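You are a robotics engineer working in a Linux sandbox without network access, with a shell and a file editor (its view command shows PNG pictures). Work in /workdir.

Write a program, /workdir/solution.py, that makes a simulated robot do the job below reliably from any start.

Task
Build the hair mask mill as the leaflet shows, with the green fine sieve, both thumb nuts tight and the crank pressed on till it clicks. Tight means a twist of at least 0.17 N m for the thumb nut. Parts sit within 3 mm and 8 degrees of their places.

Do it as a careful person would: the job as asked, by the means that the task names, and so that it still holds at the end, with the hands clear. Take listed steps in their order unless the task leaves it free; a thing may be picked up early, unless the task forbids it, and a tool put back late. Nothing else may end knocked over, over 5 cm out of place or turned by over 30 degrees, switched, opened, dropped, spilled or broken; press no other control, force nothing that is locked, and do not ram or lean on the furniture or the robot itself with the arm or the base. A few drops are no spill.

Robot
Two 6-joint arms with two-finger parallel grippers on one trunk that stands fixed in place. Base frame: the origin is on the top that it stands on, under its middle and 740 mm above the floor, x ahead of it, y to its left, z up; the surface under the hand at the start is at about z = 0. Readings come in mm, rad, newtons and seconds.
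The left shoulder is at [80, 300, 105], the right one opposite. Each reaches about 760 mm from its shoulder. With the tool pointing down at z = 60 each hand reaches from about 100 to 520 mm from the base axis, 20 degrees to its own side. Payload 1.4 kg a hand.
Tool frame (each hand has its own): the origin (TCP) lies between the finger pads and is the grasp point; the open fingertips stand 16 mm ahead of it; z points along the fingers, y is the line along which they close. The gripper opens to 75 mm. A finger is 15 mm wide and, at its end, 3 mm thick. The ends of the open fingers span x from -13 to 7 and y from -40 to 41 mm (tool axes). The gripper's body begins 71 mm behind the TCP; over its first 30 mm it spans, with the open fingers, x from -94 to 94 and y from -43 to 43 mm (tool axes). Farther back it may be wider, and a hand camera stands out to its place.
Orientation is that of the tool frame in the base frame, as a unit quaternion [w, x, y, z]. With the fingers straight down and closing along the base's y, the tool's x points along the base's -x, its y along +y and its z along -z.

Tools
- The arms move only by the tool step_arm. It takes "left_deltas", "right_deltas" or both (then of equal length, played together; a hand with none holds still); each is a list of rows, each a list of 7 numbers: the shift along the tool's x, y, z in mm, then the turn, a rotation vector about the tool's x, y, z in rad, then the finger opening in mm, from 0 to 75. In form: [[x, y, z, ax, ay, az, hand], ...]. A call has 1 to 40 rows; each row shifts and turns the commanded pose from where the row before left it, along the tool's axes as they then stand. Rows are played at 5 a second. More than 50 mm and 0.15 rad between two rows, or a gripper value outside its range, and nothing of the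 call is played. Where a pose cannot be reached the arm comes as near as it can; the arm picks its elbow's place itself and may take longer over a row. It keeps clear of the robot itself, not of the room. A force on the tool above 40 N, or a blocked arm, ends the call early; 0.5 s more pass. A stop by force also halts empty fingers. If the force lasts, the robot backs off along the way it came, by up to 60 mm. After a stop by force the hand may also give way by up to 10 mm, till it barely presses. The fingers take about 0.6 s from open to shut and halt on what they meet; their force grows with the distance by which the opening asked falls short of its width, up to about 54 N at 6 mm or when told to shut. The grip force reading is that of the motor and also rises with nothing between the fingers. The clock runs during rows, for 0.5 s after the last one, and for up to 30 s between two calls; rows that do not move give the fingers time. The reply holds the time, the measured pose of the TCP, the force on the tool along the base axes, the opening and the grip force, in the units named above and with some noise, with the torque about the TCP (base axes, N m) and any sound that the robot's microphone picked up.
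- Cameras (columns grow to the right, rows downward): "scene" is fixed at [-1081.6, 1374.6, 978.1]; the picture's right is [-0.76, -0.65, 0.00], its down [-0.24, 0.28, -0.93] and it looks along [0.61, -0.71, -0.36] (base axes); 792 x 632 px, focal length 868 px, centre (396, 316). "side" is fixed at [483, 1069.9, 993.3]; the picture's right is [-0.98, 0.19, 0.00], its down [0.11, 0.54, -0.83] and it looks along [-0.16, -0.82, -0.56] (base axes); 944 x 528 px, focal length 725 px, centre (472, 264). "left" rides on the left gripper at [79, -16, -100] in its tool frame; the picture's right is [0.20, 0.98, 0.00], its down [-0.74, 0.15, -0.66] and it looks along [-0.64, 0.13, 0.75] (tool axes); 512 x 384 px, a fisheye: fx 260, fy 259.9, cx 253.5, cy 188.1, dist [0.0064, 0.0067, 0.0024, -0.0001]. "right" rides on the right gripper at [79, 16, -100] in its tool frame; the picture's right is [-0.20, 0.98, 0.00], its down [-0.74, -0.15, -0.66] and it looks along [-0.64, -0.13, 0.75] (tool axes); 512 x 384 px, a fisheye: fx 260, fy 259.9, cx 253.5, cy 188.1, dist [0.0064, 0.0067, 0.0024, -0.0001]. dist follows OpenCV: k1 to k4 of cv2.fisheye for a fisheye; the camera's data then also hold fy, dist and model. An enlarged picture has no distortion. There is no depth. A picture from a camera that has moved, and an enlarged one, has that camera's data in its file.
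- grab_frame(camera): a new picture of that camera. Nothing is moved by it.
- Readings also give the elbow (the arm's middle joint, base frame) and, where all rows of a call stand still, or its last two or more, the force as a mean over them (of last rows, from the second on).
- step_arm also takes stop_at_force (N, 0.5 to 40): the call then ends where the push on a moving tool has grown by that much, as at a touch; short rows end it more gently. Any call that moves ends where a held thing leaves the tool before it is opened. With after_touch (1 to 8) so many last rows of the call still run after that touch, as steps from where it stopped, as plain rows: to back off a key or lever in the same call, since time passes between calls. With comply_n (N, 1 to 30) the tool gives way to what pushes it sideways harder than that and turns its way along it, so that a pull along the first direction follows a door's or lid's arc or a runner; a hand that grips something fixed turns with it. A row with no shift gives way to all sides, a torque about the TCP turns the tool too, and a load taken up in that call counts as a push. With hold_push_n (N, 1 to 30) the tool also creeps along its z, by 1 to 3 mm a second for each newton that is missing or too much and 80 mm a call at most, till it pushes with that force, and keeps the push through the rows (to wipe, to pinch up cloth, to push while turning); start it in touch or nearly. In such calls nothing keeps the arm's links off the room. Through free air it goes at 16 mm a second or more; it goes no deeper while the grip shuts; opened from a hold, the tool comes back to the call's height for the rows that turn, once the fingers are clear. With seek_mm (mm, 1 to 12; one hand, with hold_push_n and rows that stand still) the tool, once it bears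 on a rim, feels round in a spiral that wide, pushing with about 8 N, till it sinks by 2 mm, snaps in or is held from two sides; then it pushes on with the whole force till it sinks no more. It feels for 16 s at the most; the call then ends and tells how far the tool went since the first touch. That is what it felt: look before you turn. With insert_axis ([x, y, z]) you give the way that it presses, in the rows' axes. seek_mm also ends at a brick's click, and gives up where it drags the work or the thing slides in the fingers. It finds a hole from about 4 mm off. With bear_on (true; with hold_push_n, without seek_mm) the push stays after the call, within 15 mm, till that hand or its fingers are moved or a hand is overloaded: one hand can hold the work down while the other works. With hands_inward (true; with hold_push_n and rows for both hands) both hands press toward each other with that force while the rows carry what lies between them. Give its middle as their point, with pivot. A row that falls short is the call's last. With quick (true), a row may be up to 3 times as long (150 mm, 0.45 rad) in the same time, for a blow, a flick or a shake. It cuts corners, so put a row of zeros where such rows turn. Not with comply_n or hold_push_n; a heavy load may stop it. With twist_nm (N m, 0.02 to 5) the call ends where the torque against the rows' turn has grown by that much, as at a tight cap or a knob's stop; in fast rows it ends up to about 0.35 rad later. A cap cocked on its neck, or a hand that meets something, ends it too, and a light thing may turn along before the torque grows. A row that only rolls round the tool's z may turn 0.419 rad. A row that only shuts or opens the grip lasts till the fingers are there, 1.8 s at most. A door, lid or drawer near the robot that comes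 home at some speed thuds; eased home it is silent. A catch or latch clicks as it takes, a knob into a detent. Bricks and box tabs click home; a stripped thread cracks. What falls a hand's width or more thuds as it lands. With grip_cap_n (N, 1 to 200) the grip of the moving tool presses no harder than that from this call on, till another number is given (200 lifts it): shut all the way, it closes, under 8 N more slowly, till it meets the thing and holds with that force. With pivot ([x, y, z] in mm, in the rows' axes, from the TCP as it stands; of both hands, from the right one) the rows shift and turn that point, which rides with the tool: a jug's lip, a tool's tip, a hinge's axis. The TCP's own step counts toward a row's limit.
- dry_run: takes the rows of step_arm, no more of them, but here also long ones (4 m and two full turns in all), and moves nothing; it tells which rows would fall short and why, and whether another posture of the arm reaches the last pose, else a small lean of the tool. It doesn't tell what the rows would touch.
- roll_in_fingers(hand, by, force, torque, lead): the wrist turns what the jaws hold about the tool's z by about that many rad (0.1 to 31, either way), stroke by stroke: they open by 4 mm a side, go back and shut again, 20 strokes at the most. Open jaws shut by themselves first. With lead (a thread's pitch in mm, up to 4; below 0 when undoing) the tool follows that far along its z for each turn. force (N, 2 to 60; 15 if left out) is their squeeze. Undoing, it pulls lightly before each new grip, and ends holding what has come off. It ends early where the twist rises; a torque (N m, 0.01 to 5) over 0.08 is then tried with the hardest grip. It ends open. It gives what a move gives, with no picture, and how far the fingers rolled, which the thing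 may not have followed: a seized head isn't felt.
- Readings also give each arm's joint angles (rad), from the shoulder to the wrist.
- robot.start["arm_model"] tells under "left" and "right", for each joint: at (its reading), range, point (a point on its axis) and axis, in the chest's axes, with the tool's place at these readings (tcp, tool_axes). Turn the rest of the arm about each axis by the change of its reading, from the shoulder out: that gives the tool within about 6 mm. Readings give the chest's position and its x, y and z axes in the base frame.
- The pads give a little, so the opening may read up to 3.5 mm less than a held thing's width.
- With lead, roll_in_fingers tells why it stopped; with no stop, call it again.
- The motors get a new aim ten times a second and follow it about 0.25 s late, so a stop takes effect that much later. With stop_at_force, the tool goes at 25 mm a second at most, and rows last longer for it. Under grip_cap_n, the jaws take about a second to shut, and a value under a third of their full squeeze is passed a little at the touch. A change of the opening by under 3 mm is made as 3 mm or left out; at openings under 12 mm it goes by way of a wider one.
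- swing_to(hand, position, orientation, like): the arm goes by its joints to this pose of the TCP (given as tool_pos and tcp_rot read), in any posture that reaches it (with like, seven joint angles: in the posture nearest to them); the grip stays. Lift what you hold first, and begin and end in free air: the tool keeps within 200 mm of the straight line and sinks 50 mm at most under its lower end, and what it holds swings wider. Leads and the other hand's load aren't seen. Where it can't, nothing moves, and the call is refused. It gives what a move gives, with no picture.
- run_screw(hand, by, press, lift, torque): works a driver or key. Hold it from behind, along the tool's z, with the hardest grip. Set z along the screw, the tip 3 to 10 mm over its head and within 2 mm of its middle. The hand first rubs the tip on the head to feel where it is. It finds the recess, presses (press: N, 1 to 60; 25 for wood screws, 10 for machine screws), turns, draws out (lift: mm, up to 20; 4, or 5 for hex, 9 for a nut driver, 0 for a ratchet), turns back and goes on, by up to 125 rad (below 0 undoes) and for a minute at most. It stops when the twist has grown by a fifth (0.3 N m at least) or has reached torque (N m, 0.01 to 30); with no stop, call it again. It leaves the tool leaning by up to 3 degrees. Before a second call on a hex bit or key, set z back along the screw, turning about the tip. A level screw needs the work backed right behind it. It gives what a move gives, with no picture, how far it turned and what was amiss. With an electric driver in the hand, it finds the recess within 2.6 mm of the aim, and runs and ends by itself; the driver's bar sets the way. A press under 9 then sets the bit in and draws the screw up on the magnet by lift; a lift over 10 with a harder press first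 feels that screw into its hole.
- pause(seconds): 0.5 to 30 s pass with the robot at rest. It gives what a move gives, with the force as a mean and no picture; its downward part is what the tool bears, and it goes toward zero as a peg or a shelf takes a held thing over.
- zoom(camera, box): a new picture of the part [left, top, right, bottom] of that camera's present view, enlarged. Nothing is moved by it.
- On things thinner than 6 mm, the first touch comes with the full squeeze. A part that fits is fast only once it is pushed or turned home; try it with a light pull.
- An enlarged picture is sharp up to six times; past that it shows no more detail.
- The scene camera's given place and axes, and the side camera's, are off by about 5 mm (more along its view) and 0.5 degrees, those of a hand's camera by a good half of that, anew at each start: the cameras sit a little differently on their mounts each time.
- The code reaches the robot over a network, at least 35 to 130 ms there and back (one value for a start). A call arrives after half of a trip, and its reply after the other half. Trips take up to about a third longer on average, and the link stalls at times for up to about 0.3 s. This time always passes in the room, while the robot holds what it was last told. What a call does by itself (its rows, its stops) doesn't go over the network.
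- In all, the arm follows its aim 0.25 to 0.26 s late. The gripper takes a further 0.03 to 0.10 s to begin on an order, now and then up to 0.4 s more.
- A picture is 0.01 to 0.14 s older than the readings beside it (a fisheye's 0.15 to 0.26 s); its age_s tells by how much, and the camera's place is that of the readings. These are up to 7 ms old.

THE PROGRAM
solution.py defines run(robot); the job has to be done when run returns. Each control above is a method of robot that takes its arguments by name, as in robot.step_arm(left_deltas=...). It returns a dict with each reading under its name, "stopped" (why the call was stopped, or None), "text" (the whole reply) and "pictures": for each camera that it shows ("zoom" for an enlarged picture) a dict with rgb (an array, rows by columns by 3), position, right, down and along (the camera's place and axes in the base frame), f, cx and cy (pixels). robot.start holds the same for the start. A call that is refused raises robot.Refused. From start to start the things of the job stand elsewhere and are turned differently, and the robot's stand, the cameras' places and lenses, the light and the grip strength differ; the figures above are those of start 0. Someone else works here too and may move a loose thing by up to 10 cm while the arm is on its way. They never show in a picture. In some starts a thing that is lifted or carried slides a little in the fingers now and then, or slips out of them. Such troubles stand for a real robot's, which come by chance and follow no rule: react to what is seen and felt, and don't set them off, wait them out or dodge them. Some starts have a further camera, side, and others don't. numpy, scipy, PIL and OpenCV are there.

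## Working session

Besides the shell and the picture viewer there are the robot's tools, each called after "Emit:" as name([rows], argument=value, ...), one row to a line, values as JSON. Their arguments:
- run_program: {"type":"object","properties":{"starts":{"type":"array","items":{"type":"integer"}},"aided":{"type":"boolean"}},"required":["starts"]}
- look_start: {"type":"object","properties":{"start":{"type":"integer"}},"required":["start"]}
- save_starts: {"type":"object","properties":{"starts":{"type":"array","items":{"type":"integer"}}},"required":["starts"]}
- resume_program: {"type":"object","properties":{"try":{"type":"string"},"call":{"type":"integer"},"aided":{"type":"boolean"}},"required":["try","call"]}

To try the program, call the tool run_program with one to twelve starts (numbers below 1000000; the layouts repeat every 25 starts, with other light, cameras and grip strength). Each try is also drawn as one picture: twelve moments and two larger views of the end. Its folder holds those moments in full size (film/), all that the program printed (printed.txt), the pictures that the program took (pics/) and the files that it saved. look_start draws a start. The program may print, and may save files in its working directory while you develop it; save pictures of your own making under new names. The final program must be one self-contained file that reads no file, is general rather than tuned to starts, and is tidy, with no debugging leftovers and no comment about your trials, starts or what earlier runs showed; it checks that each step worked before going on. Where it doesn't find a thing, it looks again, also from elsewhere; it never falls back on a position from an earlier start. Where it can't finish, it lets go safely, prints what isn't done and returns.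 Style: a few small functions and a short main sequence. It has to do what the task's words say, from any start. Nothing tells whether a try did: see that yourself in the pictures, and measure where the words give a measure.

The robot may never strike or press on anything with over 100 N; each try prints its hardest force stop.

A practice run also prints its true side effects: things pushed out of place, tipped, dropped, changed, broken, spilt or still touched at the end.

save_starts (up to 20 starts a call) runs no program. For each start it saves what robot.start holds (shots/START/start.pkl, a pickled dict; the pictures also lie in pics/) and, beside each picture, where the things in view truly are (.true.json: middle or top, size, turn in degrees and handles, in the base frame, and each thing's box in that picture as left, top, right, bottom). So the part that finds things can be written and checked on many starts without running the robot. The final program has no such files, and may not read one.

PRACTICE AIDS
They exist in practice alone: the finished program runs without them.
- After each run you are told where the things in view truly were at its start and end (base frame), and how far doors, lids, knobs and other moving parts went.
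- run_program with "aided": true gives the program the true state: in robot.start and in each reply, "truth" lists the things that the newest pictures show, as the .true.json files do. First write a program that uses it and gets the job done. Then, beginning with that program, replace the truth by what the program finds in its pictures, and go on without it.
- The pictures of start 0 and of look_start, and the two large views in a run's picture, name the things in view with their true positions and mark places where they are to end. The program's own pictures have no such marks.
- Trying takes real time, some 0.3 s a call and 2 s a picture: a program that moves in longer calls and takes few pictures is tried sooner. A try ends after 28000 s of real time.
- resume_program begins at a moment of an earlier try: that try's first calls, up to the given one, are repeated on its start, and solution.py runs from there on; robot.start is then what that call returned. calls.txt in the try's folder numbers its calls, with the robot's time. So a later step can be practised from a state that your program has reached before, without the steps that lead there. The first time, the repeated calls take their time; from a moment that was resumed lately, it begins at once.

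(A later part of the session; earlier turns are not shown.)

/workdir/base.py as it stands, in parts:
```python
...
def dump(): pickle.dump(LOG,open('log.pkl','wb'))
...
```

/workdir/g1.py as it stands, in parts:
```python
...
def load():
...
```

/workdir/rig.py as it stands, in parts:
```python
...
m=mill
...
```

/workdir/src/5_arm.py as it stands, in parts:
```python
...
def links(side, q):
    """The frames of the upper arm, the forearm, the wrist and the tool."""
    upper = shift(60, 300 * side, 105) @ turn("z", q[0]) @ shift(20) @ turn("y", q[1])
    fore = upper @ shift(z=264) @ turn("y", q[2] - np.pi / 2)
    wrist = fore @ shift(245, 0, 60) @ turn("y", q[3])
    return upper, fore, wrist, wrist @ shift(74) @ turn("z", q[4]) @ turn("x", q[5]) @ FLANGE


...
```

```bash
cd /workdir; cat rig.py dev.py g1.py g3.py exp.py ed.py p2.py; cat cfg.json
```

```text
"""dev rig: loads src into module mill, logs, checkpoints"""
import sys,types,pickle,json,time,os,traceback,io,glob
sys.path.insert(0,'/workdir')
import numpy as np,cv2,dev
np.set_printoptions(precision=2,suppress=True,linewidth=220)
mill=types.ModuleType('mill');sys.modules['mill']=mill;dev.load(mill.__dict__)
m=mill
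NAMES={'stand':'mill stand','cup':'catch cup','hopper':'mill hopper','paddle':'mill paddle'}
class Tap:
    def __init__(s,robot,n=0):
        s._r=robot;s.start=robot.start;s.Refused=robot.Refused;s.n=n;s.truth=robot.start.get('truth');s.last=robot.start;s.t=0;s.pics=0
    def __getattr__(s,k):
        f=getattr(s._r,k)
        def g(**kw):
            r=f(**kw);s.n+=1
            if r.get('truth'): s.truth=r['truth']
            if 't' in r: s.t=r['t'];s.last=r
            s.pics+=k in('zoom','grab_frame')
            odd=[l[:200] for l in r['text'].split('\n') if not l.startswith(('left_','right_','chest','t:','truth','left joints','right joints'))]
            odd=[l for l in odd if not l.startswith(('every row','stops so far'))]
            if odd and (k not in('zoom','grab_frame') or CFG.get('all')): say('!!',k,odd,[key for key in r if not key.startswith(('left','right','chest')) and key not in('t','text','stopped','pictures','truth')])
            return r
        return g
R=None;LOG=None;DEPTH=[0]
def say(*a,loud=False):
    line=f'{R.n if R else 0:4d} '+' '*DEPTH[0]+' '.join(str(x) for x in a)
    if LOG: LOG.write(line+'\n');LOG.flush()
    if loud or not LOG: print(line)
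def consts():
    C={}
    for i,k in enumerate(m.KIT):
        C[f'k{i}']=k;C[f's{i}']=k.shape
        for j,g in enumerate([*k.grips,*k.tumbles]): C[f'g{i}_{j}']=g
    return C
def dumps(obj):
    ids={id(v):k for k,v in consts().items()};ids[id(R)]='robot';f=io.BytesIO()
    class Pk(pickle.Pickler):
        def persistent_id(s,o): return ids.get(id(o))
    Pk(f).dump(obj);return f.getvalue()
def loads(b):
    C=consts();C['robot']=R
    class Un(pickle.Unpickler):
        def persistent_load(s,k): return C[k]
    return Un(io.BytesIO(b)).load()
def checkpoint(tag,*obj):
    if R is None or not hasattr(R,'_r'): return
    os.makedirs('ck',exist_ok=True);open(f'ck/{R.n:04d}_{tag}.pkl','wb').write(dumps(obj))
def wrap(owner,name,before=None,after=None):
    f=getattr(owner,name,None)
    if f is None: return
    def g(*a,**k):
        if before: before(*a,**k)
        DEPTH[0]+=1;t=time.process_time();n=R.n if R else 0
        try: r=f(*a,**k)
        except m.Trouble as e:
            DEPTH[0]-=1
            if not hasattr(e,'told'): e.told=1;say('TROUBLE in',name,e)
            raise
        DEPTH[0]-=1
        if after: after(r,time.process_time()-t,(R.n if R else 0)-n,*a,**k)
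        return r
    setattr(owner,name,g)
def p6(T):
    v=m.untwist(T);return np.r_[v[:3],np.degrees(v[3:])].round(1)
def truth(part):
    ts=[t for t in (R.truth or []) if t['name']==NAMES.get(part.kind.name,part.kind.name)]
    if not ts or part.place is None: return None
    return min(ts,key=lambda t:m.norm(part.pose()[:3,3]-t['centre']))
def tr(part):
    t=truth(part);return '' if t is None else f"true {t['centre']} y{t['yaw']} t{t.get('tilt')}"
def overlay(scene,pic):
    im=pic.rgb[...,::-1].copy();eye=m.inv(pic.arm.camera(scene.belief.x,pic.q))
    for p in scene.known():
        T=eye@p.pose()
        if not pic.shows(m.apply(T,p.shape.points[::10])).any(): continue
        X=m.apply(T,m.visible_edges(p.shape,T,scene.screens(pic,p))[:,:3])
        for u in pic.project(X[pic.shows(X)]): cv2.circle(im,tuple(np.round(u*8).astype(int)),5,(0,0,255),-1,cv2.LINE_AA,3)
    return im
LAST={}
def instrument():
    def fit_after(r,t,n,sc,part,pics,*a,**k): LAST['fit']=r.score;LAST.setdefault('fits',[]).append(round(float(r.score),2));LAST['cnt']=r.count
    wrap(m.Scene,'fit',None,fit_after)
    def ob_before(sc,part,pics,*a,**k):
        LAST['fits']=[];LAST['before']=part.seen_in(pics[0])[0](sc.belief.x)
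        if CFG.get('keep') and len(pics)>1 and LAST.get('kept') is not pics:
            LAST['kept']=pics;import copy;s2=copy.copy(sc);s2.room=s2.free=None;checkpoint('look',s2,part,pics)
    def ob_after(r,t,n,sc,part,pics,*a,**k):
        if sc.room.n<2: return
        T=part.seen_in(pics[0])[0](sc.belief.x);d=m.apply(T-LAST['before'],part.shape.middle)
        say('obs',part.kind.name,r,LAST['fits'],LAST['cnt'],'move',d.round(1),p6(m.inv(LAST['before'])@T)[3:],f'{t:.1f}s')
        LAST['pics']=pics,sc
    wrap(m.Scene,'observe',ob_before,ob_after)
    wrap(m.Scene,'find',None,lambda r,t,n,sc,part,pics:say('find',part.kind.name,r,part.pose()[:3,3].round(0) if r else '',tr(part),f'{t:.1f}s'))
    wrap(m.Arm,'settle',lambda arm,*a:LAST.update(miss=arm.miss(*a[:3])),lambda r,t,n,arm,*a:say('settle',f"{LAST['miss']:.2f} -> {arm.miss(*a[:3]):.2f} in {n}"))
    def nudged(r,t,n,arm,step):
        if LOG: open('nudges.txt','a').write(json.dumps([arm.name,*(np.degrees(v).round(3).tolist() for v in (step,arm.q-LAST['q'],LAST['kick'],arm.lag,LAST['aim']-LAST['q']))])+'\n')
    wrap(m.Arm,'nudge',lambda arm,step:LAST.update(q=arm.q,kick=arm.kick.copy(),aim=arm.aim),nudged)
    wrap(m.Arm,'grip',None,lambda r,t,n,arm,o,**k:say('grip',o,'->',arm.width,R.last[arm.name+'_grip_force']))
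    wrap(m.Arm,'follow',None,lambda r,t,n,arm,c,*a,**k:say('follow',arm.name,np.array(c[-1]),'err',np.degrees(arm.q-c[-1]).round(1),'F',R.last[arm.name+'_wrist_force']))
    def hs(h): return f"{h.arm.name} z{(h.pose@h.grip.tool)[:3,2]} y{(h.pose@h.grip.tool)[:3,1]} at {h.pose[:3,3].round(0)} c{h.cost:.1f}"
    wrap(m,'plan',None,lambda r,t,n,sc,part,*a:say('plan',part.kind.name,*((hs(r[0]),'->',hs(r[1])) if r else ['NONE']),f'{t:.1f}s'))
    wrap(m,'longest_stroke',None,lambda r,t,n,*a:say('stroke',r[0].arm.name,np.degrees(np.arccos(-r[0].grip.tool[2,2])).round(),np.degrees(np.ptp(r[1])).round(),f'{t:.1f}s'))
    wrap(m.Space,'route',None,lambda r,t,n,*a:say('route',len(r),f'{t:.1f}s'))
    def snap(*a,**k):
        if 'pics' in LAST and LOG:
            pics,sc=LAST.pop('pics');os.makedirs('ov',exist_ok=True)
            cv2.imwrite(f'ov/{LAST["n"]:04d}.jpg',np.hstack([np.pad(i,((0,512-i.shape[0]),(0,0),(0,0))) for i in (overlay(sc,p) for p in pics)]))
        LAST['n']=R.n+2
    if CFG.get('overlay',1):
        wrap(m,'look',snap);wrap(m.Arm,'send',lambda *a,**k:snap() if 'pics' in LAST else None);LAST['snap']=snap
    for name in ('pick','fit_on','thread','set_down','lower_home','fasten','press_home','recover','search'):
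        wrap(m,name,lambda sc,part,*a,name=name:(checkpoint(name,sc,part,*a),say(name.upper(),part.kind.name,tr(part))))
    wrap(m,'height',None,lambda r,t,n,sc,part,seat:say('rel',part.kind.name,p6(m.inv(part.twin(sc.stand.pose()@seat,part.pose()))@part.pose()),tr(part)))
    wrap(m,'mount',lambda sc,part:(checkpoint('mount%d'%sc.parts.index(part),sc,part),say('MOUNT',part.kind.name,f't={R.t:.0f} cpu={time.process_time():.0f}')))
    wrap(m,'seated',None,lambda r,t,n,sc,arm,part,seat:(say('SEATED',r),m.height(sc,part,seat)))
    m.print=lambda *a:say('>>',*a,loud=True)
    if CFG.get('skip'):
        def skip(sc,nut,seat):
            r=m.longest_stroke(sc,nut)
        m.fasten=skip
CFG={}
def run(robot,main=None):
    global R,LOG
    CFG.update(json.load(open('/workdir/cfg.json')))
    R=Tap(robot);LOG=open('log.txt','w');instrument();t0=time.time()
    try:
        if robot.start.get('t',1)>.5:
            say('resumed',list(robot.start),robot.start.get('t'))
            src=min(CFG['from'],key=lambda d:abs(call_time(*d)-robot.start.get('t',0)))
            R.n=src[1];f=sorted(glob.glob(f'/workdir/runs/{src[0]}/ck/{src[1]:04d}_{src[2]}*.pkl'))[-1]
            main(*loads(open(f,'rb').read()))
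        else: m.run(R)
    except (Exception,SystemExit) as e:
        say('END',traceback.format_exc() if not isinstance(e,m.Trouble) else e,loud=True)
    finally:
        if 'snap' in LAST: LAST['snap']()
        say(f'calls {R.n} pics {R.pics} t {R.t:.0f} wall {time.time()-t0:.0f} cpu {time.process_time():.0f}',loud=True)
def call_time(run,n,*a):
    return float([l.split()[1] for l in open(f'/workdir/runs/{run}/calls.txt') if l.split()[0]==str(n)][0])
import glob,os,pickle,sys
def source(): return '\n\n'.join(open(f).read() for f in sorted(glob.glob('/workdir/src/*.py')))
def load(g):
    for f in sorted(glob.glob('/workdir/src/*.py')): exec(compile(open(f).read(),f,'exec'),g)
import pickle,re,collections,rig
from rig import *
def load():
    B=[];Fq=[];C=collections.Counter()
    for s in (9,22):
        for path,k,t in pickle.load(open(f'runs/028_start{s}/dry.pkl','rb')):
            g=re.search(r'\(row (\d+): ([^;]*); short by ([\d.]+)',t)
            if not g: C['free' if 'every' in t else t[:40]]+=1;Fq+=path[k::4]+[path[-1]] if 'every' in t else [];continue
            n=int(g[1]);C[g[2],n>k]+=1
            if n>k and 'meet' in g[2]:
                f=1-min(float(g[3])/5,1);B.append((path[n-1]+(path[n]-path[n-1])*f,g[2],float(g[3])));Fq+=path[k:n-1:4]
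    return B,Fq,C
if __name__=='__main__':
    B,Fq,C=load();print(C,len(Fq),np.percentile([b[2] for b in B],[5,25,50,75,95]))
    im=np.full((1000,1000,3),255,np.uint8)
    for q,why,sh in B:
        T=m.links(-1,q)[3];f=m.folding(-1,q)
        col=(0,160,0) if f<6 else (0,0,255) if 'body' in why else (255,0,0)
        def px(p): return (int(450-p[1]*1.0),int(330-p[0]*1.0))
        def pz(p): return (int(450-p[1]*1.0),int(950-p[2]*1.0))
        P=m.apply(T,[[0,0,0],[94,16,-112],[-92,0,-80]])
        cv2.circle(im,px(P[1]),2,col,-1);cv2.circle(im,pz(P[1]),2,col,-1)
    for y in (-300,0,300): cv2.circle(im,px([60*(y!=0),y]),5,(0,0,0),1)
    cv2.line(im,(0,330),(1000,330),(0,0,0));cv2.imwrite('pics/a.png',im)
    print(collections.Counter((b[1],m.folding(-1,b[0])<6) for b in B))
from g1 import *
B,Fq,C=load()
Fq=Fq+[b[0] for b in B]
zs=np.arange(20,420,2.)
mast=np.c_[-np.maximum(zs-90,0)*.33,0*zs,zs]
P=np.concatenate([m.apply(m.inv(m.links(-1,q)[3]),mast) for q in Fq])
ims=[]
for z0 in range(-250,50,25):
    S=P[(P[:,2]>z0)&(P[:,2]<z0+25)]
    im=np.full((400,400,3),255,np.uint8)
    u=(200+S[:,0]).astype(int);v=(200-S[:,1]).astype(int);ok=(u>=0)&(u<400)&(v>=0)&(v<400)
    im[v[ok],u[ok]]=0
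    for b in m.BODY_BALLS:
        if abs(b[2]-z0-12)<b[3]+12: cv2.circle(im,(int(200+b[0]),int(200-b[1])),int(b[3]),(0,0,255))
    for k in (-100,0,100): cv2.line(im,(200+k,0),(200+k,400),(255,200,0));cv2.line(im,(0,200+k),(400,200+k),(255,200,0))
    cv2.putText(im,str(z0),(5,20),0,.7,(255,0,0),2);ims.append(im)
cv2.imwrite('pics/a.png',np.vstack([np.hstack(ims[i:i+4]) for i in range(0,12,4)]))
import rig
from rig import m,say
import numpy as np
def main(scene,part,hold):
    arm=hold.arm;R=rig.R
    def rep(tag):
        L=R.last
        say(tag,'F',L[arm.name+'_wrist_force'],'T',L[arm.name+'_torque'],'pos',L[arm.name+'_tool_pos'],'w',arm.width,'clicks',arm.clicks)
        arm.picture();say([t for t in R.truth if t['name']=='crank'])
    rep('start')
    arm.glide(m.shift(z=-m.height(scene,part,hold.seat))@arm.pose(),speed=.03,learn=False)
    rep('lowered')
    for f in (5,10,13,16,20,25,30,34):
        arm.press(f);rep(f'press {f}')
    arm.relax();rep('relaxed')
    for f in (-3,-6):
        arm.press(f);rep(f'pull {f}')
    arm.relax();rep('relaxed')
    m.let_go(part,hold,scene.stand,m.NUDGED)
    m.check(scene,arm,part,hold.seat)
def sub(f,a,b):
    s=open(f).read(); assert s.count(a)==1,(f,a,s.count(a)); open(f,'w').write(s.replace(a,b))
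def between(f,a,b,new):
    s=open(f).read(); i=s.index(a); j=s.index(b,i) if b else len(s); open(f,'w').write(s[:i]+new+s[j:])
G,S,C,F,A,SC,P,K,M=['src/%s.py'%n for n in ('1_geometry','2_shapes','3_camera','4_filter','5_arm','6_scene','7_planning','8_skills','9_main')]
# offline: survey from logs, then plan every part
import rig,pickle,sys,time,os
from rig import *
class Fake:
    n=0;truth=None
    def __init__(s,st): s.start=pickle.load(open(f'shots/{st}/start.pkl','rb'))
    Refused=KeyError
    def swing_to(s,**k): return s.start
def scene_of(st):
    rig.R=Fake(st)
    if os.path.exists(f'sc{st}.pkl'): return loads(open(f'sc{st}.pkl','rb').read())
    sc=m.Scene(rig.R);P=[]
    for l in pickle.load(open(f'runs/014_start{st}/log.pkl','rb')):
        a=sc.arms[l['side']>0];a.q=l['q'];a.width=l['w'];a.mount=l['mount'];p=m.Picture(l['data'],a)
        P.append(p) if l['tag']=='survey' else sc.meet_fingers(p)
    sc.balance(P)
    for p in sc.parts: sc.find(p,P)
    sc.carve(P)
    for a in sc.arms: a.q=m.PARKED
    open(f'sc{st}.pkl','wb').write(dumps(sc));return sc
if __name__=='__main__':
  def hs(h): return f"{h.arm.name[0]} lean{np.degrees(np.arccos(-(h.pose@h.grip.tool)[2,2])):.0f} at {h.pose[:2,3].round(0)} c{h.cost:.1f}"
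  for st in map(int,sys.argv[1:]):
    sc=scene_of(st);print('==',st,sc.stand.pose()[:3,3])
    for part in sc.parts[1:]:
        for k in range(4):
            t=time.process_time()
            try: a,b=m.plan(sc,part)
            except TypeError as e: print(part.kind.name,e,part.pose()[:3,3]);part.put(sc.stand,m.free_seats(sc,part)[0],m.ON_TABLE);break
            if b.seat is None or a.cost+b.cost>4 or k: print(f'{part.kind.name:12s}',hs(a),'->',hs(b),f'{time.process_time()-t:.1f}s',m.upright(b.pose))
            if b.seat is not None:
                part.put(sc.stand,m.inv(sc.stand.pose())@b.pose,m.ON_TABLE)
                if part.kind is m.THUMB_NUT:
                    h,hd=m.longest_stroke(sc,part);print('  stroke',h.arm.name,np.degrees(np.arccos(-h.grip.tool[2,2])).round(),np.degrees(np.ptp(hd)).round(),round(h.cost,1))
                break
            part.put(None,b.pose@m.inv(b.grip.tilt) if b.grip.tilt is not None and m.upright(b.pose) else b.pose,m.ON_TABLE)
{"skip":1,"keep":0}
```

```bash
cd /workdir; ls runs; ls runs/027_start112; sed -n 290,310p runs/027_start112/calls.txt | cut -c1-260; cat runs/027_start112/printed.txt | head -30
```

```text
002_start1
004_start19
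005_start19
006_start1
007_start1
008_start17
009_start14
010_start14
010_start19
011_start14
011_start19
012_start14
012_start19
013_start12
013_start21
013_start3
013_start9
014_start11
014_start12
014_start14
014_start21
014_start22
014_start3
014_start5
014_start9
015_start14
015_start22
016_start22
016_start9
017_start14
017_start22
018_start22
019_start22
020_start22
021_start22
022_start22
023_start22
024_start22
025_start22
026_start103
026_start105
026_start109
026_start112
027_start100
027_start112
028_start22
028_start9
calls.txt
ck
film
film.png
log.txt
nudges.txt
ov
pics
printed.txt
solution.py
290 361.9 s dry_run
291 363.4 s dry_run
292 363.4 s dry_run
293 365.1 s dry_run
294 365.2 s dry_run
295 366.5 s dry_run
296 366.6 s dry_run
297 368.3 s dry_run
298 368.4 s dry_run
299 370.1 s dry_run
300 370.1 s dry_run
301 370.6 s dry_run
302 372.9 s step_arm
303 373.8 s swing_to
304 374.6 s step_arm
305 375.6 s step_arm
306 378.1 s step_arm
307 379.9 s dry_run
308 380.0 s dry_run
309 382.2 s dry_run
310 384.6 s step_arm
 116  >> Trying again: the cup does not go on.
 303  >> Trying again: the right arm was stopped: stopped in row 9 (right hand): the arm was blocked; the commanded pose is now the measured one.
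 690 >> The mill is built.
 690 calls 690 pics 252 t 823 wall 1172 cpu 151
```

```bash
cd /workdir; awk '$1>=225 && $1<=345' runs/027_start112/log.txt | cut -c1-330 | grep -v "dry_run" | head -90; ls runs/027_start112/ck runs/027_start112/film
```

```text
 225  route 3 0.4s
 226  follow right [ 0.  -0.6  1.4  1.4  0.   0. ] err [-2.3 -0.7 -0.4 -0.2  0.9 -1.3] F [0.6, 3.7, -4.0]
 228  PICK fine sieve true [126.0, -75.0, 13.0] y-5.0 t0
 229   route 3 0.5s
 230   follow left [-1.42  0.43  1.54  0.95 -0.02  0.03] err [-0.4 -0.2  0.3 -0.4 -0.3  0. ] F [0.2, 1.5, 1.9]
 232   obs fine sieve True [0.69] 536 move [ 0.4 -0.1 -2.4] [-0.   0.1 -0. ] 0.1s
 233   follow left [-1.42  0.44  1.61  0.87 -0.02  0.03] err [-0.1 -0.6  0.5 -0.6  0.2 -0.1] F [-0.3, -0.9, 3.0]
 235   obs fine sieve True [0.69] 488 move [2.5 0.1 0. ] [ 0.  -0.1  0. ] 0.0s
 236   follow left [-1.42  0.44  1.62  0.84 -0.02  0.03] err [-0.  -0.2 -0.1 -0.1 -0.1  0.2] F [-1.5, -1.1, 3.7]
 237   settle 2.34 -> 0.85 in 1
 239   grip 0 -> 6.7 35.7
 240   follow left [-1.42  0.43  1.57  0.92 -0.02  0.04] err [ 0.   1.   0.2 -0.3  0.  -0. ] F [-0.5, 1.3, -4.6]
 242   obs fine sieve True [0.71] 418 move [ 0.1  0.4 -0.3] [-0.4 -0.2 -0. ] 0.1s
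 242  FIT_ON fine sieve true [126.0, -73.0, 25.0] y-5.0 t1
 243   route 3 0.4s
 244   follow left [-0.86  0.25  1.35  1.33 -0.01 -0.04] err [ 0.   0.3  0.   0.1  0.4 -0.4] F [-5.9, 6.5, -5.8]
 246   obs fine sieve True [0.73] 422 move [-0. -0.  0.] [-0.  0. -0.] 0.1s
 246   obs stand True [0.55, 0.56] 838 move [ 3.  -0.7 -0.2] [0.2 0.1 0.1] 1.1s
 246   obs cup True [0.58] 152 move [ 0.1  0.2 -0.2] [-0.1  0.1 -0.4] 0.1s
 246   obs hopper True [0.57] 754 move [ 0.1 -0.  -0.6] [-0.2  0.2 -0. ] 0.1s
 247   follow left [-0.86  0.22  1.56  1.15 -0.01 -0.04] err [-0.1  1.  -0.5  0.5  0.  -0. ] F [4.6, -6.2, 2.9]
 247   THREAD fine sieve true [281.0, 48.0, 105.0] y31.0 t1
 249    obs fine sieve True [0.69] 422 move [-0.  0. -0.] [-0.1 -0.  -0. ] 0.1s
 249    obs stand True [0.54] 586 move [ 0.4  0.5 -0.3] [ 0.1 -0.  -0. ] 0.2s
 249    obs cup True [0.64] 142 move [ 0.1 -0.2 -0.4] [ 0. -0. -0.] 0.1s
 249    obs hopper True [0.49] 495 move [ 0.   0.2 -0. ] [-0.  0. -0.] 0.1s
 249    rel fine sieve [-0.1  0.3 15.   1.  -0.2  0. ] true [281.0, 48.0, 105.0] y31.0 t1
 250    follow left [-0.86  0.27  1.55  1.15 -0.01 -0.04] err [-0.1  0.1  0.1 -0.1 -0.  -0.1] F [-4.2, 3.7, -2.0]
 252    obs fine sieve True [0.72] 268 move [-0. -0.  0.] [-0.1 -0.  -0. ] 0.1s
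 252    obs stand True [0.56] 613 move [-0.1 -0.5  0. ] [-0.1  0.  -0. ] 0.2s
 252    obs cup True [0.74] 145 move [ 0.  -0.1 -0.2] [ 0.  -0.   0.1] 0.1s
 252    obs hopper True [0.5] 447 move [-0.   0.1  0. ] [-0.  0.  0.] 0.1s
 252    rel fine sieve [-0.   0.6  4.2  2.8 -0.4  0. ] true [281.0, 48.0, 94.0] y31.0 t3
 252  LOWER_HOME fine sieve true [281.0, 48.0, 94.0] y31.0 t3
 252   rel fine sieve [-0.   0.6  4.2  2.8 -0.4  0. ] true [281.0, 48.0, 94.0] y31.0 t3
 252   rel fine sieve [-0.   0.6  4.2  2.8 -0.4  0. ] true [281.0, 48.0, 94.0] y31.0 t3
 253   follow left [-0.86  0.22  1.64  1.07 -0.01 -0.04] err [-0.2  0.2 -0.6  0.7 -0.1 -0.1] F [4.9, -5.6, 4.3]
 253   rel fine sieve [-1.   1.1  0.5  0.3  0.   0. ] true [280.0, 49.0, 90.0] y31.0 t1
 253   rel fine sieve [-1.   1.1  0.5  0.3  0.   0. ] true [280.0, 49.0, 90.0] y31.0 t1
 255   grip 25.6 -> 25.5 0.1
 256   follow left [-0.87  0.23  1.51  1.19 -0.01 -0.04] err [-0.   0.   0.1 -0.2  0.  -0. ] F [-5.0, 6.4, -3.2]
 258    obs stand True [0.54] 587 move [-0.4 -0.4 -0.3] [-0.   0.  -0.1] 0.2s
 258    obs fine sieve True [0.68] 344 move [-0.1 -0.7 -0.5] [-0.2 -0.1 -0. ] 0.1s
 258   SEATED True
 258   rel fine sieve [-0.2  0.7 -0.1 -0.2 -0.1 -0. ] true [280.0, 49.0, 90.0] y31.0 t0
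 258 MOUNT paddle t=335 cpu=51
 258  plan paddle left z[ 0.17 -0.01 -0.98] y[0.04 1.   0.  ] at [ 103. -176.    0.] c0.6 -> left z[ 0.13 -0.12 -0.98] y[0.7  0.71 0.  ] at [277.  49.  80.] c0.3 1.2s
 260  plan paddle left z[-0.15 -0.48 -0.87] y[ 0.95 -0.3  -0.  ] at [ 103. -176.    0.] c0.6 -> left z[ 0.44 -0.24 -0.87] y[0.49 0.87 0.  ] at [277.  49.  80.] c0.8 1.2s
 262  plan paddle left z[-0.33 -0.07 -0.94] y[ 0.22 -0.98 -0.  ] at [ 103. -176.    0.] c0.7 -> left z[ 0.01 -0.34 -0.94] y[1.   0.01 0.  ] at [277.  49.  80.] c0.8 1.2s
 264  plan paddle left z[ 0.12 -0.13 -0.98] y[0.73 0.68 0.  ] at [ 103. -176.    0.] c1.1 -> left z[ 0.   -0.17 -0.99] y[1.   0.01 0.  ] at [277.  49.  80.] c0.6 1.2s
 266  plan paddle left z[-0.23 -0.12 -0.97] y[-0.46  0.89  0.  ] at [ 103. -176.    0.] c0.7 -> left z[ 0.18  0.19 -0.97] y[ 0.71 -0.7   0.  ] at [277.  49.  80.] c2.2 1.2s
 268  plan paddle left z[ 0.  0. -1.] y[-0.3  -0.95 -0.  ] at [ 103. -176.    0.] c1.9 -> left z[ 0.  0. -1.] y[-0.01  1.    0.  ] at [277.  49.  80.] c1.0 1.3s
 270  plan paddle left z[-0.13 -0.12 -0.98] y[ 0.68 -0.73 -0.  ] at [ 103. -176.    0.] c3.2 -> left z[ 0.09 -0.15 -0.98] y[0.86 0.51 0.  ] at [277.  49.  80.] c0.4 1.3s
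 272  plan paddle left z[ 0.54 -0.34 -0.77] y[0.53 0.85 0.  ] at [ 103. -176.    0.] c2.6 -> left z[ 0.17 -0.62 -0.77] y[0.96 0.27 0.  ] at [277.  49.  80.] c1.4 1.2s
 274  plan paddle left z[ 0.04 -0.17 -0.98] y[0.98 0.22 0.  ] at [ 103. -176.    0.] c3.6 -> left z[ 0.18  0.   -0.98] y[-0.01  1.    0.  ] at [277.  49.  80.] c0.4 1.3s
 276  plan paddle right z[-0.25  0.08 -0.97] y[0.3  0.95 0.  ] at [ 103. -176.    0.] c2.3 -> right z[ 0.26  0.   -0.97] y[ 0.01 -1.   -0.  ] at [277.  49.  80.] c2.5 1.2s
 277  route 3 0.4s
 278  follow left [ 0.  -0.6  1.4  1.4  0.   0. ] err [ 0.5 -1.  -0.1 -0.2  0.4  0.3] F [0.7, -3.9, -5.9]
 280  plan paddle left z[-0.47 -0.44 -0.77] y[ 0.68 -0.73 -0.  ] at [ 103. -176.    0.] c6.1 -> left z[ 0.33 -0.55 -0.77] y[0.86 0.51 0.  ] at [277.  49.  80.] c1.3 1.3s
 282  plan paddle left z[ 0.15  0.08 -0.98] y[-0.46  0.89  0.  ] at [ 103. -176.    0.] c7.5 -> left z[ 0.17 -0.04 -0.98] y[0.25 0.97 0.  ] at [277.  49.  80.] c0.3 1.3s
 284  plan paddle left z[ 0.14 -0.63 -0.77] y[0.98 0.22 0.  ] at [ 103. -176.    0.] c6.7 -> left z[ 0.64  0.01 -0.76] y[-0.01  1.    0.  ] at [277.  49.  80.] c1.4 1.4s
 286  plan paddle right z[ 0.  0. -1.] y[-0.73 -0.68 -0.  ] at [ 103. -176.    0.] c2.1 -> right z[ 0.  0. -1.] y[-1.  0.  0.] at [ 315. -140.    0.] c0.1 1.5s
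 288  plan paddle right z[-0.25 -0.06 -0.97] y[-0.22  0.98  0.  ] at [ 103. -176.    0.] c2.1 -> right z[-0.   -0.26 -0.97] y[-1.  0.  0.] at [ 315. -175.    0.] c0.2 1.6s
 290  plan paddle left z[ 0.64 -0.03 -0.77] y[0.04 1.   0.  ] at [ 103. -176.    0.] c8.4 -> left z[ 0.46 -0.45 -0.77] y[0.7  0.71 0.  ] at [277.  49.  80.] c1.3 1.4s
 292  plan paddle right z[ 0.43 -0.13 -0.89] y[-0.3  -0.95 -0.  ] at [ 103. -176.    0.] c3.6 -> right z[-0.   -0.45 -0.89] y[-1.  0.  0.] at [ 315. -175.    0.] c0.5 1.6s
 294  plan paddle left z[-0.26  0.01 -0.97] y[0.04 1.   0.  ] at [ 103. -176.    0.] c10.0 -> left z[ 0.25  0.07 -0.97] y[ 0.27 -0.96 -0.  ] at [277.  49.  80.] c1.1 1.3s
 296  plan paddle left z[-0.63 -0.14 -0.77] y[ 0.22 -0.98 -0.  ] at [ 103. -176.    0.] c11.1 -> left z[ 0.01 -0.64 -0.77] y[1.   0.01 0.  ] at [277.  49.  80.] c1.5 1.7s
 298  plan paddle right z[ 0.15  0.08 -0.98] y[-0.46  0.89  0.  ] at [ 103. -176.    0.] c8.6 -> right z[-0.04  0.17 -0.98] y[-0.96 -0.27 -0.  ] at [277.  49.  80.] c4.0 1.6s
 300  PICK paddle true [105.0, -172.0, 36.0] y-171.0 t0
 301   route 3 0.5s
 302     !! step_arm ['the right forearm leant on something, up to 23 N', 'stopped in row 9 (right hand): the arm was blocked; the commanded pose is now the measured one'] ['the right forearm leant on something, up to 23 N', 'stops so far', 'stopped in row 9 (right hand)']
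 303     !! swing_to ['the right forearm leant on something, up to 5 N'] ['the right forearm leant on something, up to 5 N', 'stops so far']
 303    TROUBLE in send the right arm was stopped: stopped in row 9 (right hand): the arm was blocked; the commanded pose is now the measured one
 303  >> Trying again: the right arm was stopped: stopped in row 9 (right hand): the arm was blocked; the commanded pose is now the measured one.
 303  RECOVER paddle true [105.0, -172.0, 36.0] y-171.0 t0
 305   grip 34 -> 33.6 0.1
 306   follow right [ 0.33 -0.45  1.42  1.51 -0.04  0.2 ] err [ 0.   0.4  0.4 -0.5 -0.1  0. ] F [-2.3, 2.1, -6.4]
 306  plan paddle right z[-0.33  0.1  -0.94] y[-0.3  -0.95 -0.  ] at [ 103. -176.    0.] c11.8 -> right z[ 0.34  0.   -0.94] y[-0.01  1.    0.  ] at [277.  49.  80.] c0.9 1.7s
 308  plan paddle left z[ 0.43 -0.13 -0.89] y[-0.3  -0.95 -0.  ] at [ 103. -176.    0.] c5.7 -> left z[ 0.45 -0.   -0.89] y[-0. -1.  0.] at [ 315. -175.    0.] c1.1 1.9s
 309  route 3 0.2s
 310  follow right [ 0.  -0.6  1.4  1.4  0.   0. ] err [ 0.7 -0.6 -0.6  0.4 -0.2  0.5] F [-0.4, 3.6, -3.1]
 312  plan paddle left z[-0.05 -0.17 -0.98] y[ 0.95 -0.3  -0.  ] at [ 103. -176.    0.] c12.7 -> left z[ 0.15 -0.08 -0.98] y[0.49 0.87 0.  ] at [277.  49.  80.] c0.3 1.3s
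 314  plan paddle left z[ 0.  0. -1.] y[ 0.22 -0.98 -0.  ] at [ 103. -176.    0.] c12.7 -> left z[ 0.  0. -1.] y[-0.51  0.86 -0.  ] at [277.  49.  80.] c0.9 1.3s
 316  plan paddle right z[ 0.17 -0.01 -0.98] y[0.04 1.   0.  ] at [ 103. -176.    0.] c11.3 -> right z[ 0.05  0.17 -0.98] y[-0.97  0.25 -0.  ] at [277.  49.  80.] c2.8 1.3s
 318  plan paddle right z[ 0.29 -0.18 -0.94] y[0.53 0.85 0.  ] at [ 103. -176.    0.] c14.5 -> right z[ 0.24  0.25 -0.94] y[-0.71  0.7  -0.  ] at [277.  49.  80.] c1.2 1.4s
 320  plan paddle right z[-0.4  -0.21 -0.89] y[-0.46  0.89  0.  ] at [ 103. -176.    0.] c10.3 -> right z[-0.12 -0.44 -0.89] y[-0.97  0.26  0.  ] at [ 280. -210.    0.] c0.5 2.0s
 322  PICK paddle true [105.0, -172.0, 36.0] y-171.0 t0
 323   route 3 0.4s
 324   follow right [0.83 0.03 2.07 1.51 0.19 0.33] err [-0.4  0.3  0.2  0.  -0.1 -0.1] F [2.2, -0.3, 1.6]
 326   obs paddle True [0.41, 0.4] 388 move [-2.  -2.7 -1.2] [ 0.1 -0.5  0. ] 0.4s
runs/027_start112/ck:
0038_mount1.pkl
0040_pick.pkl
0053_fit_on.pkl
0058_thread.pkl
0116_recover.pkl
0117_set_down.pkl
0127_pick.pkl
0140_fit_on.pkl
0146_thread.pkl
0179_lower_home.pkl
0185_mount2.pkl
0187_pick.pkl
0200_fit_on.pkl
0205_thread.pkl
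0218_lower_home.pkl
0224_mount3.pkl
0228_pick.pkl
0242_fit_on.pkl
0247_thread.pkl
0252_lower_home.pkl
0258_mount4.pkl
0300_pick.pkl
0303_recover.pkl
0322_pick.pkl
0335_set_down.pkl
0345_pick.pkl
0358_fit_on.pkl
0363_thread.pkl
0375_lower_home.pkl
0381_mount5.pkl
0385_pick.pkl
0399_set_down.pkl
0409_pick.pkl
0424_fit_on.pkl
0429_thread.pkl
0471_thread.pkl
0483_lower_home.pkl
0489_mount6.pkl
0491_pick.pkl
0506_fit_on.pkl
0511_thread.pkl
0519_lower_home.pkl
0524_mount7.pkl
0526_pick.pkl
0539_fit_on.pkl
0544_thread.pkl
0553_lower_home.pkl
0558_mount8.pkl
0562_pick.pkl
0575_fit_on.pkl
0580_thread.pkl
0589_lower_home.pkl
0595_mount9.pkl
0599_pick.pkl
0628_set_down.pkl
0639_pick.pkl
0660_fit_on.pkl
0665_thread.pkl
0679_lower_home.pkl
0680_press_home.pkl

runs/027_start112/film:
00_0s.png
01_28s.png
02_67s.png
03_128s.png
04_162s.png
05_205s.png
06_263s.png
07_327s.png
08_406s.png
09_557s.png
10_688s.png
11_823s.png
```

```bash
cd /workdir; awk '$1>=258 && $1<=323' runs/027_start112/log.txt | grep "dry_run" | cut -c1-260 | head -40; ./r g1.py
```

```text
 259  !! dry_run ["left hand would fall short: row 29, 30 (row 29: the arm would meet the robot's body; short by 29.0 mm and 0.035 rad; no clear posture reaches the last pose from here)"] []
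 261  !! dry_run ["left hand would fall short: row 30, 31, 32, 33, 34, 35, 36 (row 30: the arm would meet the robot's body; short by 14.0 mm and 0.035 rad; no clear posture reaches the last pose from here)"] []
 263  !! dry_run ["left hand would fall short: row 28, 29, 30, 31, 32, 33, 34, 35 (row 28: the arm would meet the robot's body; short by 23.0 mm and 0.017 rad; no clear posture reaches the last pose from here)"] []
 265  !! dry_run ["left hand would fall short: row 27, 28, 29 (row 27: the arm would meet the robot's body; short by 6.0 mm and 0.0 rad; no clear posture reaches the last pose from here)"] []
 267  !! dry_run ["left hand would fall short: row 33, 34, 35, 36 (row 33: the arm would meet the robot's body; short by 14.0 mm and 0.035 rad; no clear posture reaches the last pose from here; it does with the tool tur"] []
 269  !! dry_run ["left hand would fall short: row 28, 29, 30, 31, 32, 33, 34, 35, 36 (row 28: the arm would meet the robot's body; short by 6.0 mm and 0.0 rad; no clear posture reaches the last pose from here)"] []
 271  !! dry_run ['left hand would fall short: row 26, 27, 28, 29, 30, 31, 32, 33, 34 (row 26: the arm would meet the other arm; short by 7.0 mm and 0.0 rad; no clear posture reaches the last pose from here)'] []
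 273  !! dry_run ["left hand would fall short: row 28, 29, 30, 31, 32, 33, 34, 35, 36 (row 28: the arm would meet the robot's body; short by 6.0 mm and 0.0 rad; no clear posture reaches the last pose from here)"] []
 275  !! dry_run ["left hand would fall short: row 27, 28, 29 (row 27: the arm would meet the robot's body; short by 11.0 mm and 0.017 rad; no clear posture reaches the last pose from here)"] []
 279  !! dry_run ["right hand would fall short: row 26, 27, 28, 29 (row 26: the arm would meet the robot's body; short by 10.0 mm and 0.0 rad; another posture of the arm reaches the last pose)"] []
 281  !! dry_run ["left hand would fall short: row 32, 33, 34, 35 (row 32: the arm would meet the robot's body; short by 12.0 mm and 0.035 rad; no clear posture reaches the last pose from here)"] []
 283  !! dry_run ["left hand would fall short: row 30, 33 (row 30: the arm would meet the robot's body; short by 13.0 mm and 0.035 rad; no clear posture reaches the last pose from here)"] []
 285  !! dry_run ["left hand would fall short: row 28, 29 (row 28: the arm would meet the robot's body; short by 16.0 mm and 0.0 rad; no clear posture reaches the last pose from here)"] []
 287  !! dry_run ["right hand would fall short: row 27, 28, 29, 30 (row 27: the arm would meet the robot's body; short by 17.0 mm and 0.0 rad; no clear posture reaches the last pose from here; it does with the tool turn"] []
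 289  !! dry_run ["right hand would fall short: row 29 (row 29: the arm would meet the robot's body; short by 4.0 mm and 0.0 rad; another posture of the arm reaches the last pose)"] []
 291  !! dry_run ['left hand would fall short: row 26, 27, 28, 29, 32 (row 26: the arm would meet the other arm; short by 5.0 mm and 0.0 rad; no clear posture reaches the last pose from here)'] []
 293  !! dry_run ["right hand would fall short: row 27, 28, 29, 30, 31, 32, 33, 34, 35 (row 27: the arm would meet the robot's body; short by 11.0 mm and 0.0 rad; no clear posture reaches the last pose from here)"] []
 295  !! dry_run ["left hand would fall short: row 28, 29, 30, 31, 32, 33, 34, 35 (row 28: the arm would meet the robot's body; short by 25.0 mm and 0.052 rad; no clear posture reaches the last pose from here)"] []
 297  !! dry_run ["left hand would fall short: row 30, 31, 32, 33, 34, 35, 36 (row 30: the arm would meet the robot's body; short by 13.0 mm and 0.035 rad; no clear posture reaches the last pose from here)"] []
 307  !! dry_run ["right hand would fall short: row 28, 29, 30, 31, 32, 33 (row 28: the arm would meet the robot's body; short by 22.0 mm and 0.0 rad; another posture of the arm reaches the last pose)"] []
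 311  !! dry_run ["left hand would fall short: row 28, 29, 30, 31, 32, 33, 34, 35 (row 28: the arm would meet the robot's body; short by 28.0 mm and 0.017 rad; no clear posture reaches the last pose from here)"] []
 313  !! dry_run ['left hand would fall short: row 29, 30, 31, 32, 33, 34, 35, 36 (row 29: the arm would meet the other arm; short by 17.0 mm and 0.017 rad; no clear posture reaches the last pose from here)'] []
 315  !! dry_run ["left hand would fall short: row 28, 29, 30, 31, 32, 33, 34, 35 (row 28: the arm would meet the robot's body; short by 15.0 mm and 0.017 rad; no clear posture reaches the last pose from here)"] []
 317  !! dry_run ["right hand would fall short: row 28, 29, 30 (row 28: the arm would meet the robot's body; short by 17.0 mm and 0.0 rad; another posture of the arm reaches the last pose)"] []
 319  !! dry_run ["right hand would fall short: row 27, 28, 29, 30, 31, 32, 33 (row 27: the arm would meet the robot's body; short by 5.0 mm and 0.0 rad; no clear posture reaches the last pose from here; it does with th"] []
Counter({("the arm would meet the robot's body", True): 1037, 'free': 1007, ("the arm would meet the robot's body", False): 120, ('the arm would meet the other arm', True): 23, ('the arm would meet the other arm', False): 13}) 11809 [3. 4. 5. 7. 8.]
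Counter({("the arm would meet the robot's body", np.False_): 664, ("the arm would meet the robot's body", np.True_): 373, ('the arm would meet the other arm', np.False_): 23})
```

View /workdir/runs/027_start112/film/07_327s.png

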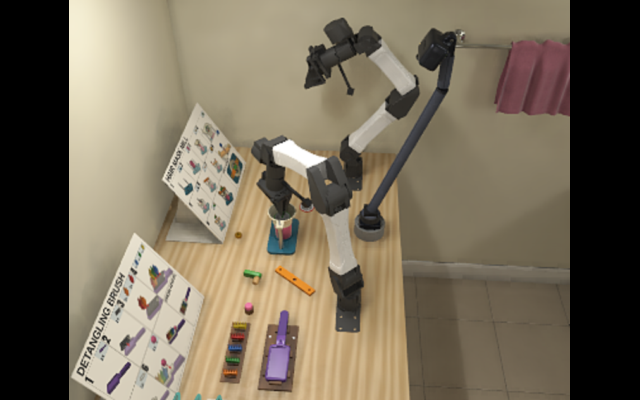

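```bash
cd /workdir; mkdir -p bak/c8; cp src/*.py bak/c8/; cat > g4.py <<'EOF'
from g1 import *
from scipy.optimize import least_squares
import sys
B,Fq,C=load()
Bq=np.array([b[0] for b in B if 'body' in b[1]]);Fq=np.array(Fq)
def frames(Q): 
    L=np.array([m.links(-1,q) for q in Q]);return L
LB,LF=frames(Bq),frames(Fq)
# hand balls in tool frame (right hand)
H0=np.array([[-80,50,-85,20],[-80,-50,-85,20],[-5,55,-80,20],[-5,-55,-80,20],[94,20,-112,20],[65,20,-156,20],[-44,0,-150,35],[0,0,0,15],[-44,0,-215,35]],float)
# capsules: a(3) b(3) r ; frame 0 = base, 1 = upper
C0=np.array([[0,0,60,-110,0,420,15],[0,0,0,0,0,50,50],[60,-300,0,60,-300,100,50],[12,0,70,12,0,264,50],[-20,-300,0,100,-300,0,40]],float)
FR=[0,0,0,1,0]
def dist(p,L):
    H=p[:H0.size].reshape(-1,4);Cc=p[H0.size:].reshape(-1,7)
    X=np.einsum('nij,kj->nki',L[:,3,:3,:3],H[:,:3])+L[:,3,None,:3,3]
    U=np.einsum('nji,nkj->nki',L[:,0,:3,:3],X-L[:,0,None,:3,3])
    D=[]
    for c,f in zip(Cc,FR):
        Y=(U if f else X)-c[:3];d=c[3:6]-c[:3];t=np.clip(Y@d/(d@d),0,1)
        D.append(np.linalg.norm(Y-t[...,None]*d,axis=2)-H[:,3]-c[6])
    return np.stack(D,2).reshape(len(L),-1)
p0=np.r_[H0.ravel(),C0.ravel()];p=p0.copy()
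for tau in (15,8,4,2):
    near=LF[dist(p,LF).min(1)<45]
    def smin(D): 
        mn=D.min(1);w=np.exp(-(D-mn[:,None])/tau);return (w*D).sum(1)/w.sum(1)
    def res(p): return np.r_[smin(dist(p,LB)),np.minimum(smin(dist(p,near)),0),(p-p0)*.08]
    p=least_squares(res,p,loss='soft_l1',f_scale=4,max_nfev=14).x
    db,df=dist(p,LB).min(1),dist(p,LF).min(1)
    print(tau,len(near),np.percentile(db,[1,5,25,50,75,95,99]),(df<-5).sum(),flush=True)
print(p[:H0.size].reshape(-1,4).round());print(p[H0.size:].reshape(-1,7).round())
print(np.bincount(dist(p,LB).argmin(1),minlength=len(H0)*len(C0)).reshape(len(H0),-1))
pickle.dump(p,open('g4.pkl','wb'))
bad=db>12
for q,L,d in list(zip(Bq[bad],LB[bad],db[bad]))[:30]: print(q,L[3][:3,3].round(),L[3][:3,2],round(d))
EOF
time ./r g4.py
```

```text
15 5249 [-30.81 -21.08 -14.14 -10.23  -5.24  22.33  62.24] 602
8 6746 [-16.78 -10.34  -5.52  -2.65   0.4    6.27  13.57] 75
4 6050 [-12.1   -7.08  -3.02  -0.45   2.61   7.89  15.28] 22
2 5789 [-11.69  -6.65  -2.48  -0.01   3.06   7.93  14.68] 15
[[ -62.   38.  -71.   33.]
 [ -74.  -46.  -65.   22.]
 [ -10.   28.  -27.   30.]
 [  -6.  -34.   -9.   17.]
 [  93.   23.  -97.    4.]
 [  92.   19. -118.    8.]
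 [ -57.   15.  -89.   40.]
 [  -4.  -51.  -57.   16.]
 [ -50.   -8. -254.   37.]]
[[  20.    1.   36. -146.   -3.  406.   32.]
 [  58.  206.  -57.   57.  234.   39.   49.]
 [  60. -370.   39.   62. -229.   43.   43.]
 [ -14.    4.    5.  -58.    5.  257.   61.]
 [ -20. -300.    0.  106. -307.   41.   22.]]
[[ 96   0   8  37   0]
 [ 34  10  10  27   0]
 [116  42  86  53   7]
 [ 21  18 100  25   2]
 [ 60   0   7  75   0]
 [ 37   1   4  28   1]
 [ 16   0   0   1   0]
 [ 13   1  29  67   0]
 [  5   0   0   0   0]]
[-1.74 -0.42  2.63  0.75  0.56 -1.24] [  82. -480.   12.] [ 0.49 -0.24 -0.84] 14
[1.29 0.32 1.79 1.22 0.14 0.64] [ 86. -32.  57.] [-0.19 -0.14 -0.97] 13
[ 1.85  0.68  1.16  1.23 -0.39 -1.77] [ 32. 173.  94.] [ 0.35  0.17 -0.92] 19
[ 0.61 -0.36  2.48  1.13 -0.11 -0.81] [ 181. -276.   45.] [-0.02 -0.15 -0.99] 14
[-0.26 -0.65  2.61  0.99  0.27 -0.94] [ 189. -324.   33.] [ 0.25  0.21 -0.94] 15
[ 1.85  0.66  1.22  1.35 -0.21 -1.17] [ 23. 102.  69.] [ 0.23 -0.03 -0.97] 13
[ 1.76 -0.14  2.14  1.21 -0.55  1.7 ] [ 67. -75.  81.] [ 0.52  0.04 -0.85] 18
[ 1.97 -0.18  2.33  1.08 -0.22 -1.16] [  63. -113.   55.] [ 0.24 -0.   -0.97] 14
[-0.8  -0.3   2.36  1.24 -0.2  -0.9 ] [  98. -436.   73.] [-0.25 -0.03 -0.97] 12
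[ 1.78 -0.15  2.28  1.23 -0.4  -1.07] [ 127. -128.   86.] [ 0.42 -0.11 -0.9 ] 28
[ 1.47  0.36  1.91  0.47  0.52 -0.87] [ 48. 108.  13.] [-0.46  0.39 -0.8 ] 20
[ 1.78 -0.13  2.04  1.41 -0.18 -0.75] [  83. -129.  119.] [ 0.21 -0.14 -0.97] 24
[ 1.73 -0.07  2.17  1.26 -0.36 -0.99] [ 125. -116.   89.] [ 0.38 -0.15 -0.91] 22
[ 0.47 -0.5   2.49  1.14  0.04 -1.16] [ 189. -272.   50.] [-0.    0.04 -1.  ] 13
[-0.6  -0.54  2.5   1.13  0.17 -1.29] [ 163. -387.   49.] [ 0.13  0.11 -0.98] 14
[ 0.21 -0.49  2.52  1.2   0.59 -1.75] [ 172. -218.   46.] [-0.2   0.53 -0.83] 12
[-0.72 -0.58  2.52  1.13  0.5  -1.42] [ 190. -358.   53.] [ 0.37  0.32 -0.87] 19
[ 1.7   0.03  2.19  1.25 -0.01 -0.03] [  45. -161.   55.] [ 0.05 -0.32 -0.94] 16
[ 1.8  -0.07  1.94  1.5  -0.2  -0.73] [  83. -121.  136.] [ 0.24 -0.17 -0.96] 24
[ 1.59  0.61  1.51  1.18 -0.4  -1.18] [156.  63.  37.] [ 0.39 -0.14 -0.91] 12
[ 1.44  0.41  1.64  0.45  0.05 -0.07] [116. 175.  66.] [ 0.02  0.59 -0.8 ] 12
[ 1.73 -0.07  2.14  1.37 -0.32 -0.8 ] [ 116. -137.  101.] [ 0.35 -0.22 -0.91] 30
real	1m13.132s
user	1m12.981s
sys	0m0.112s
```

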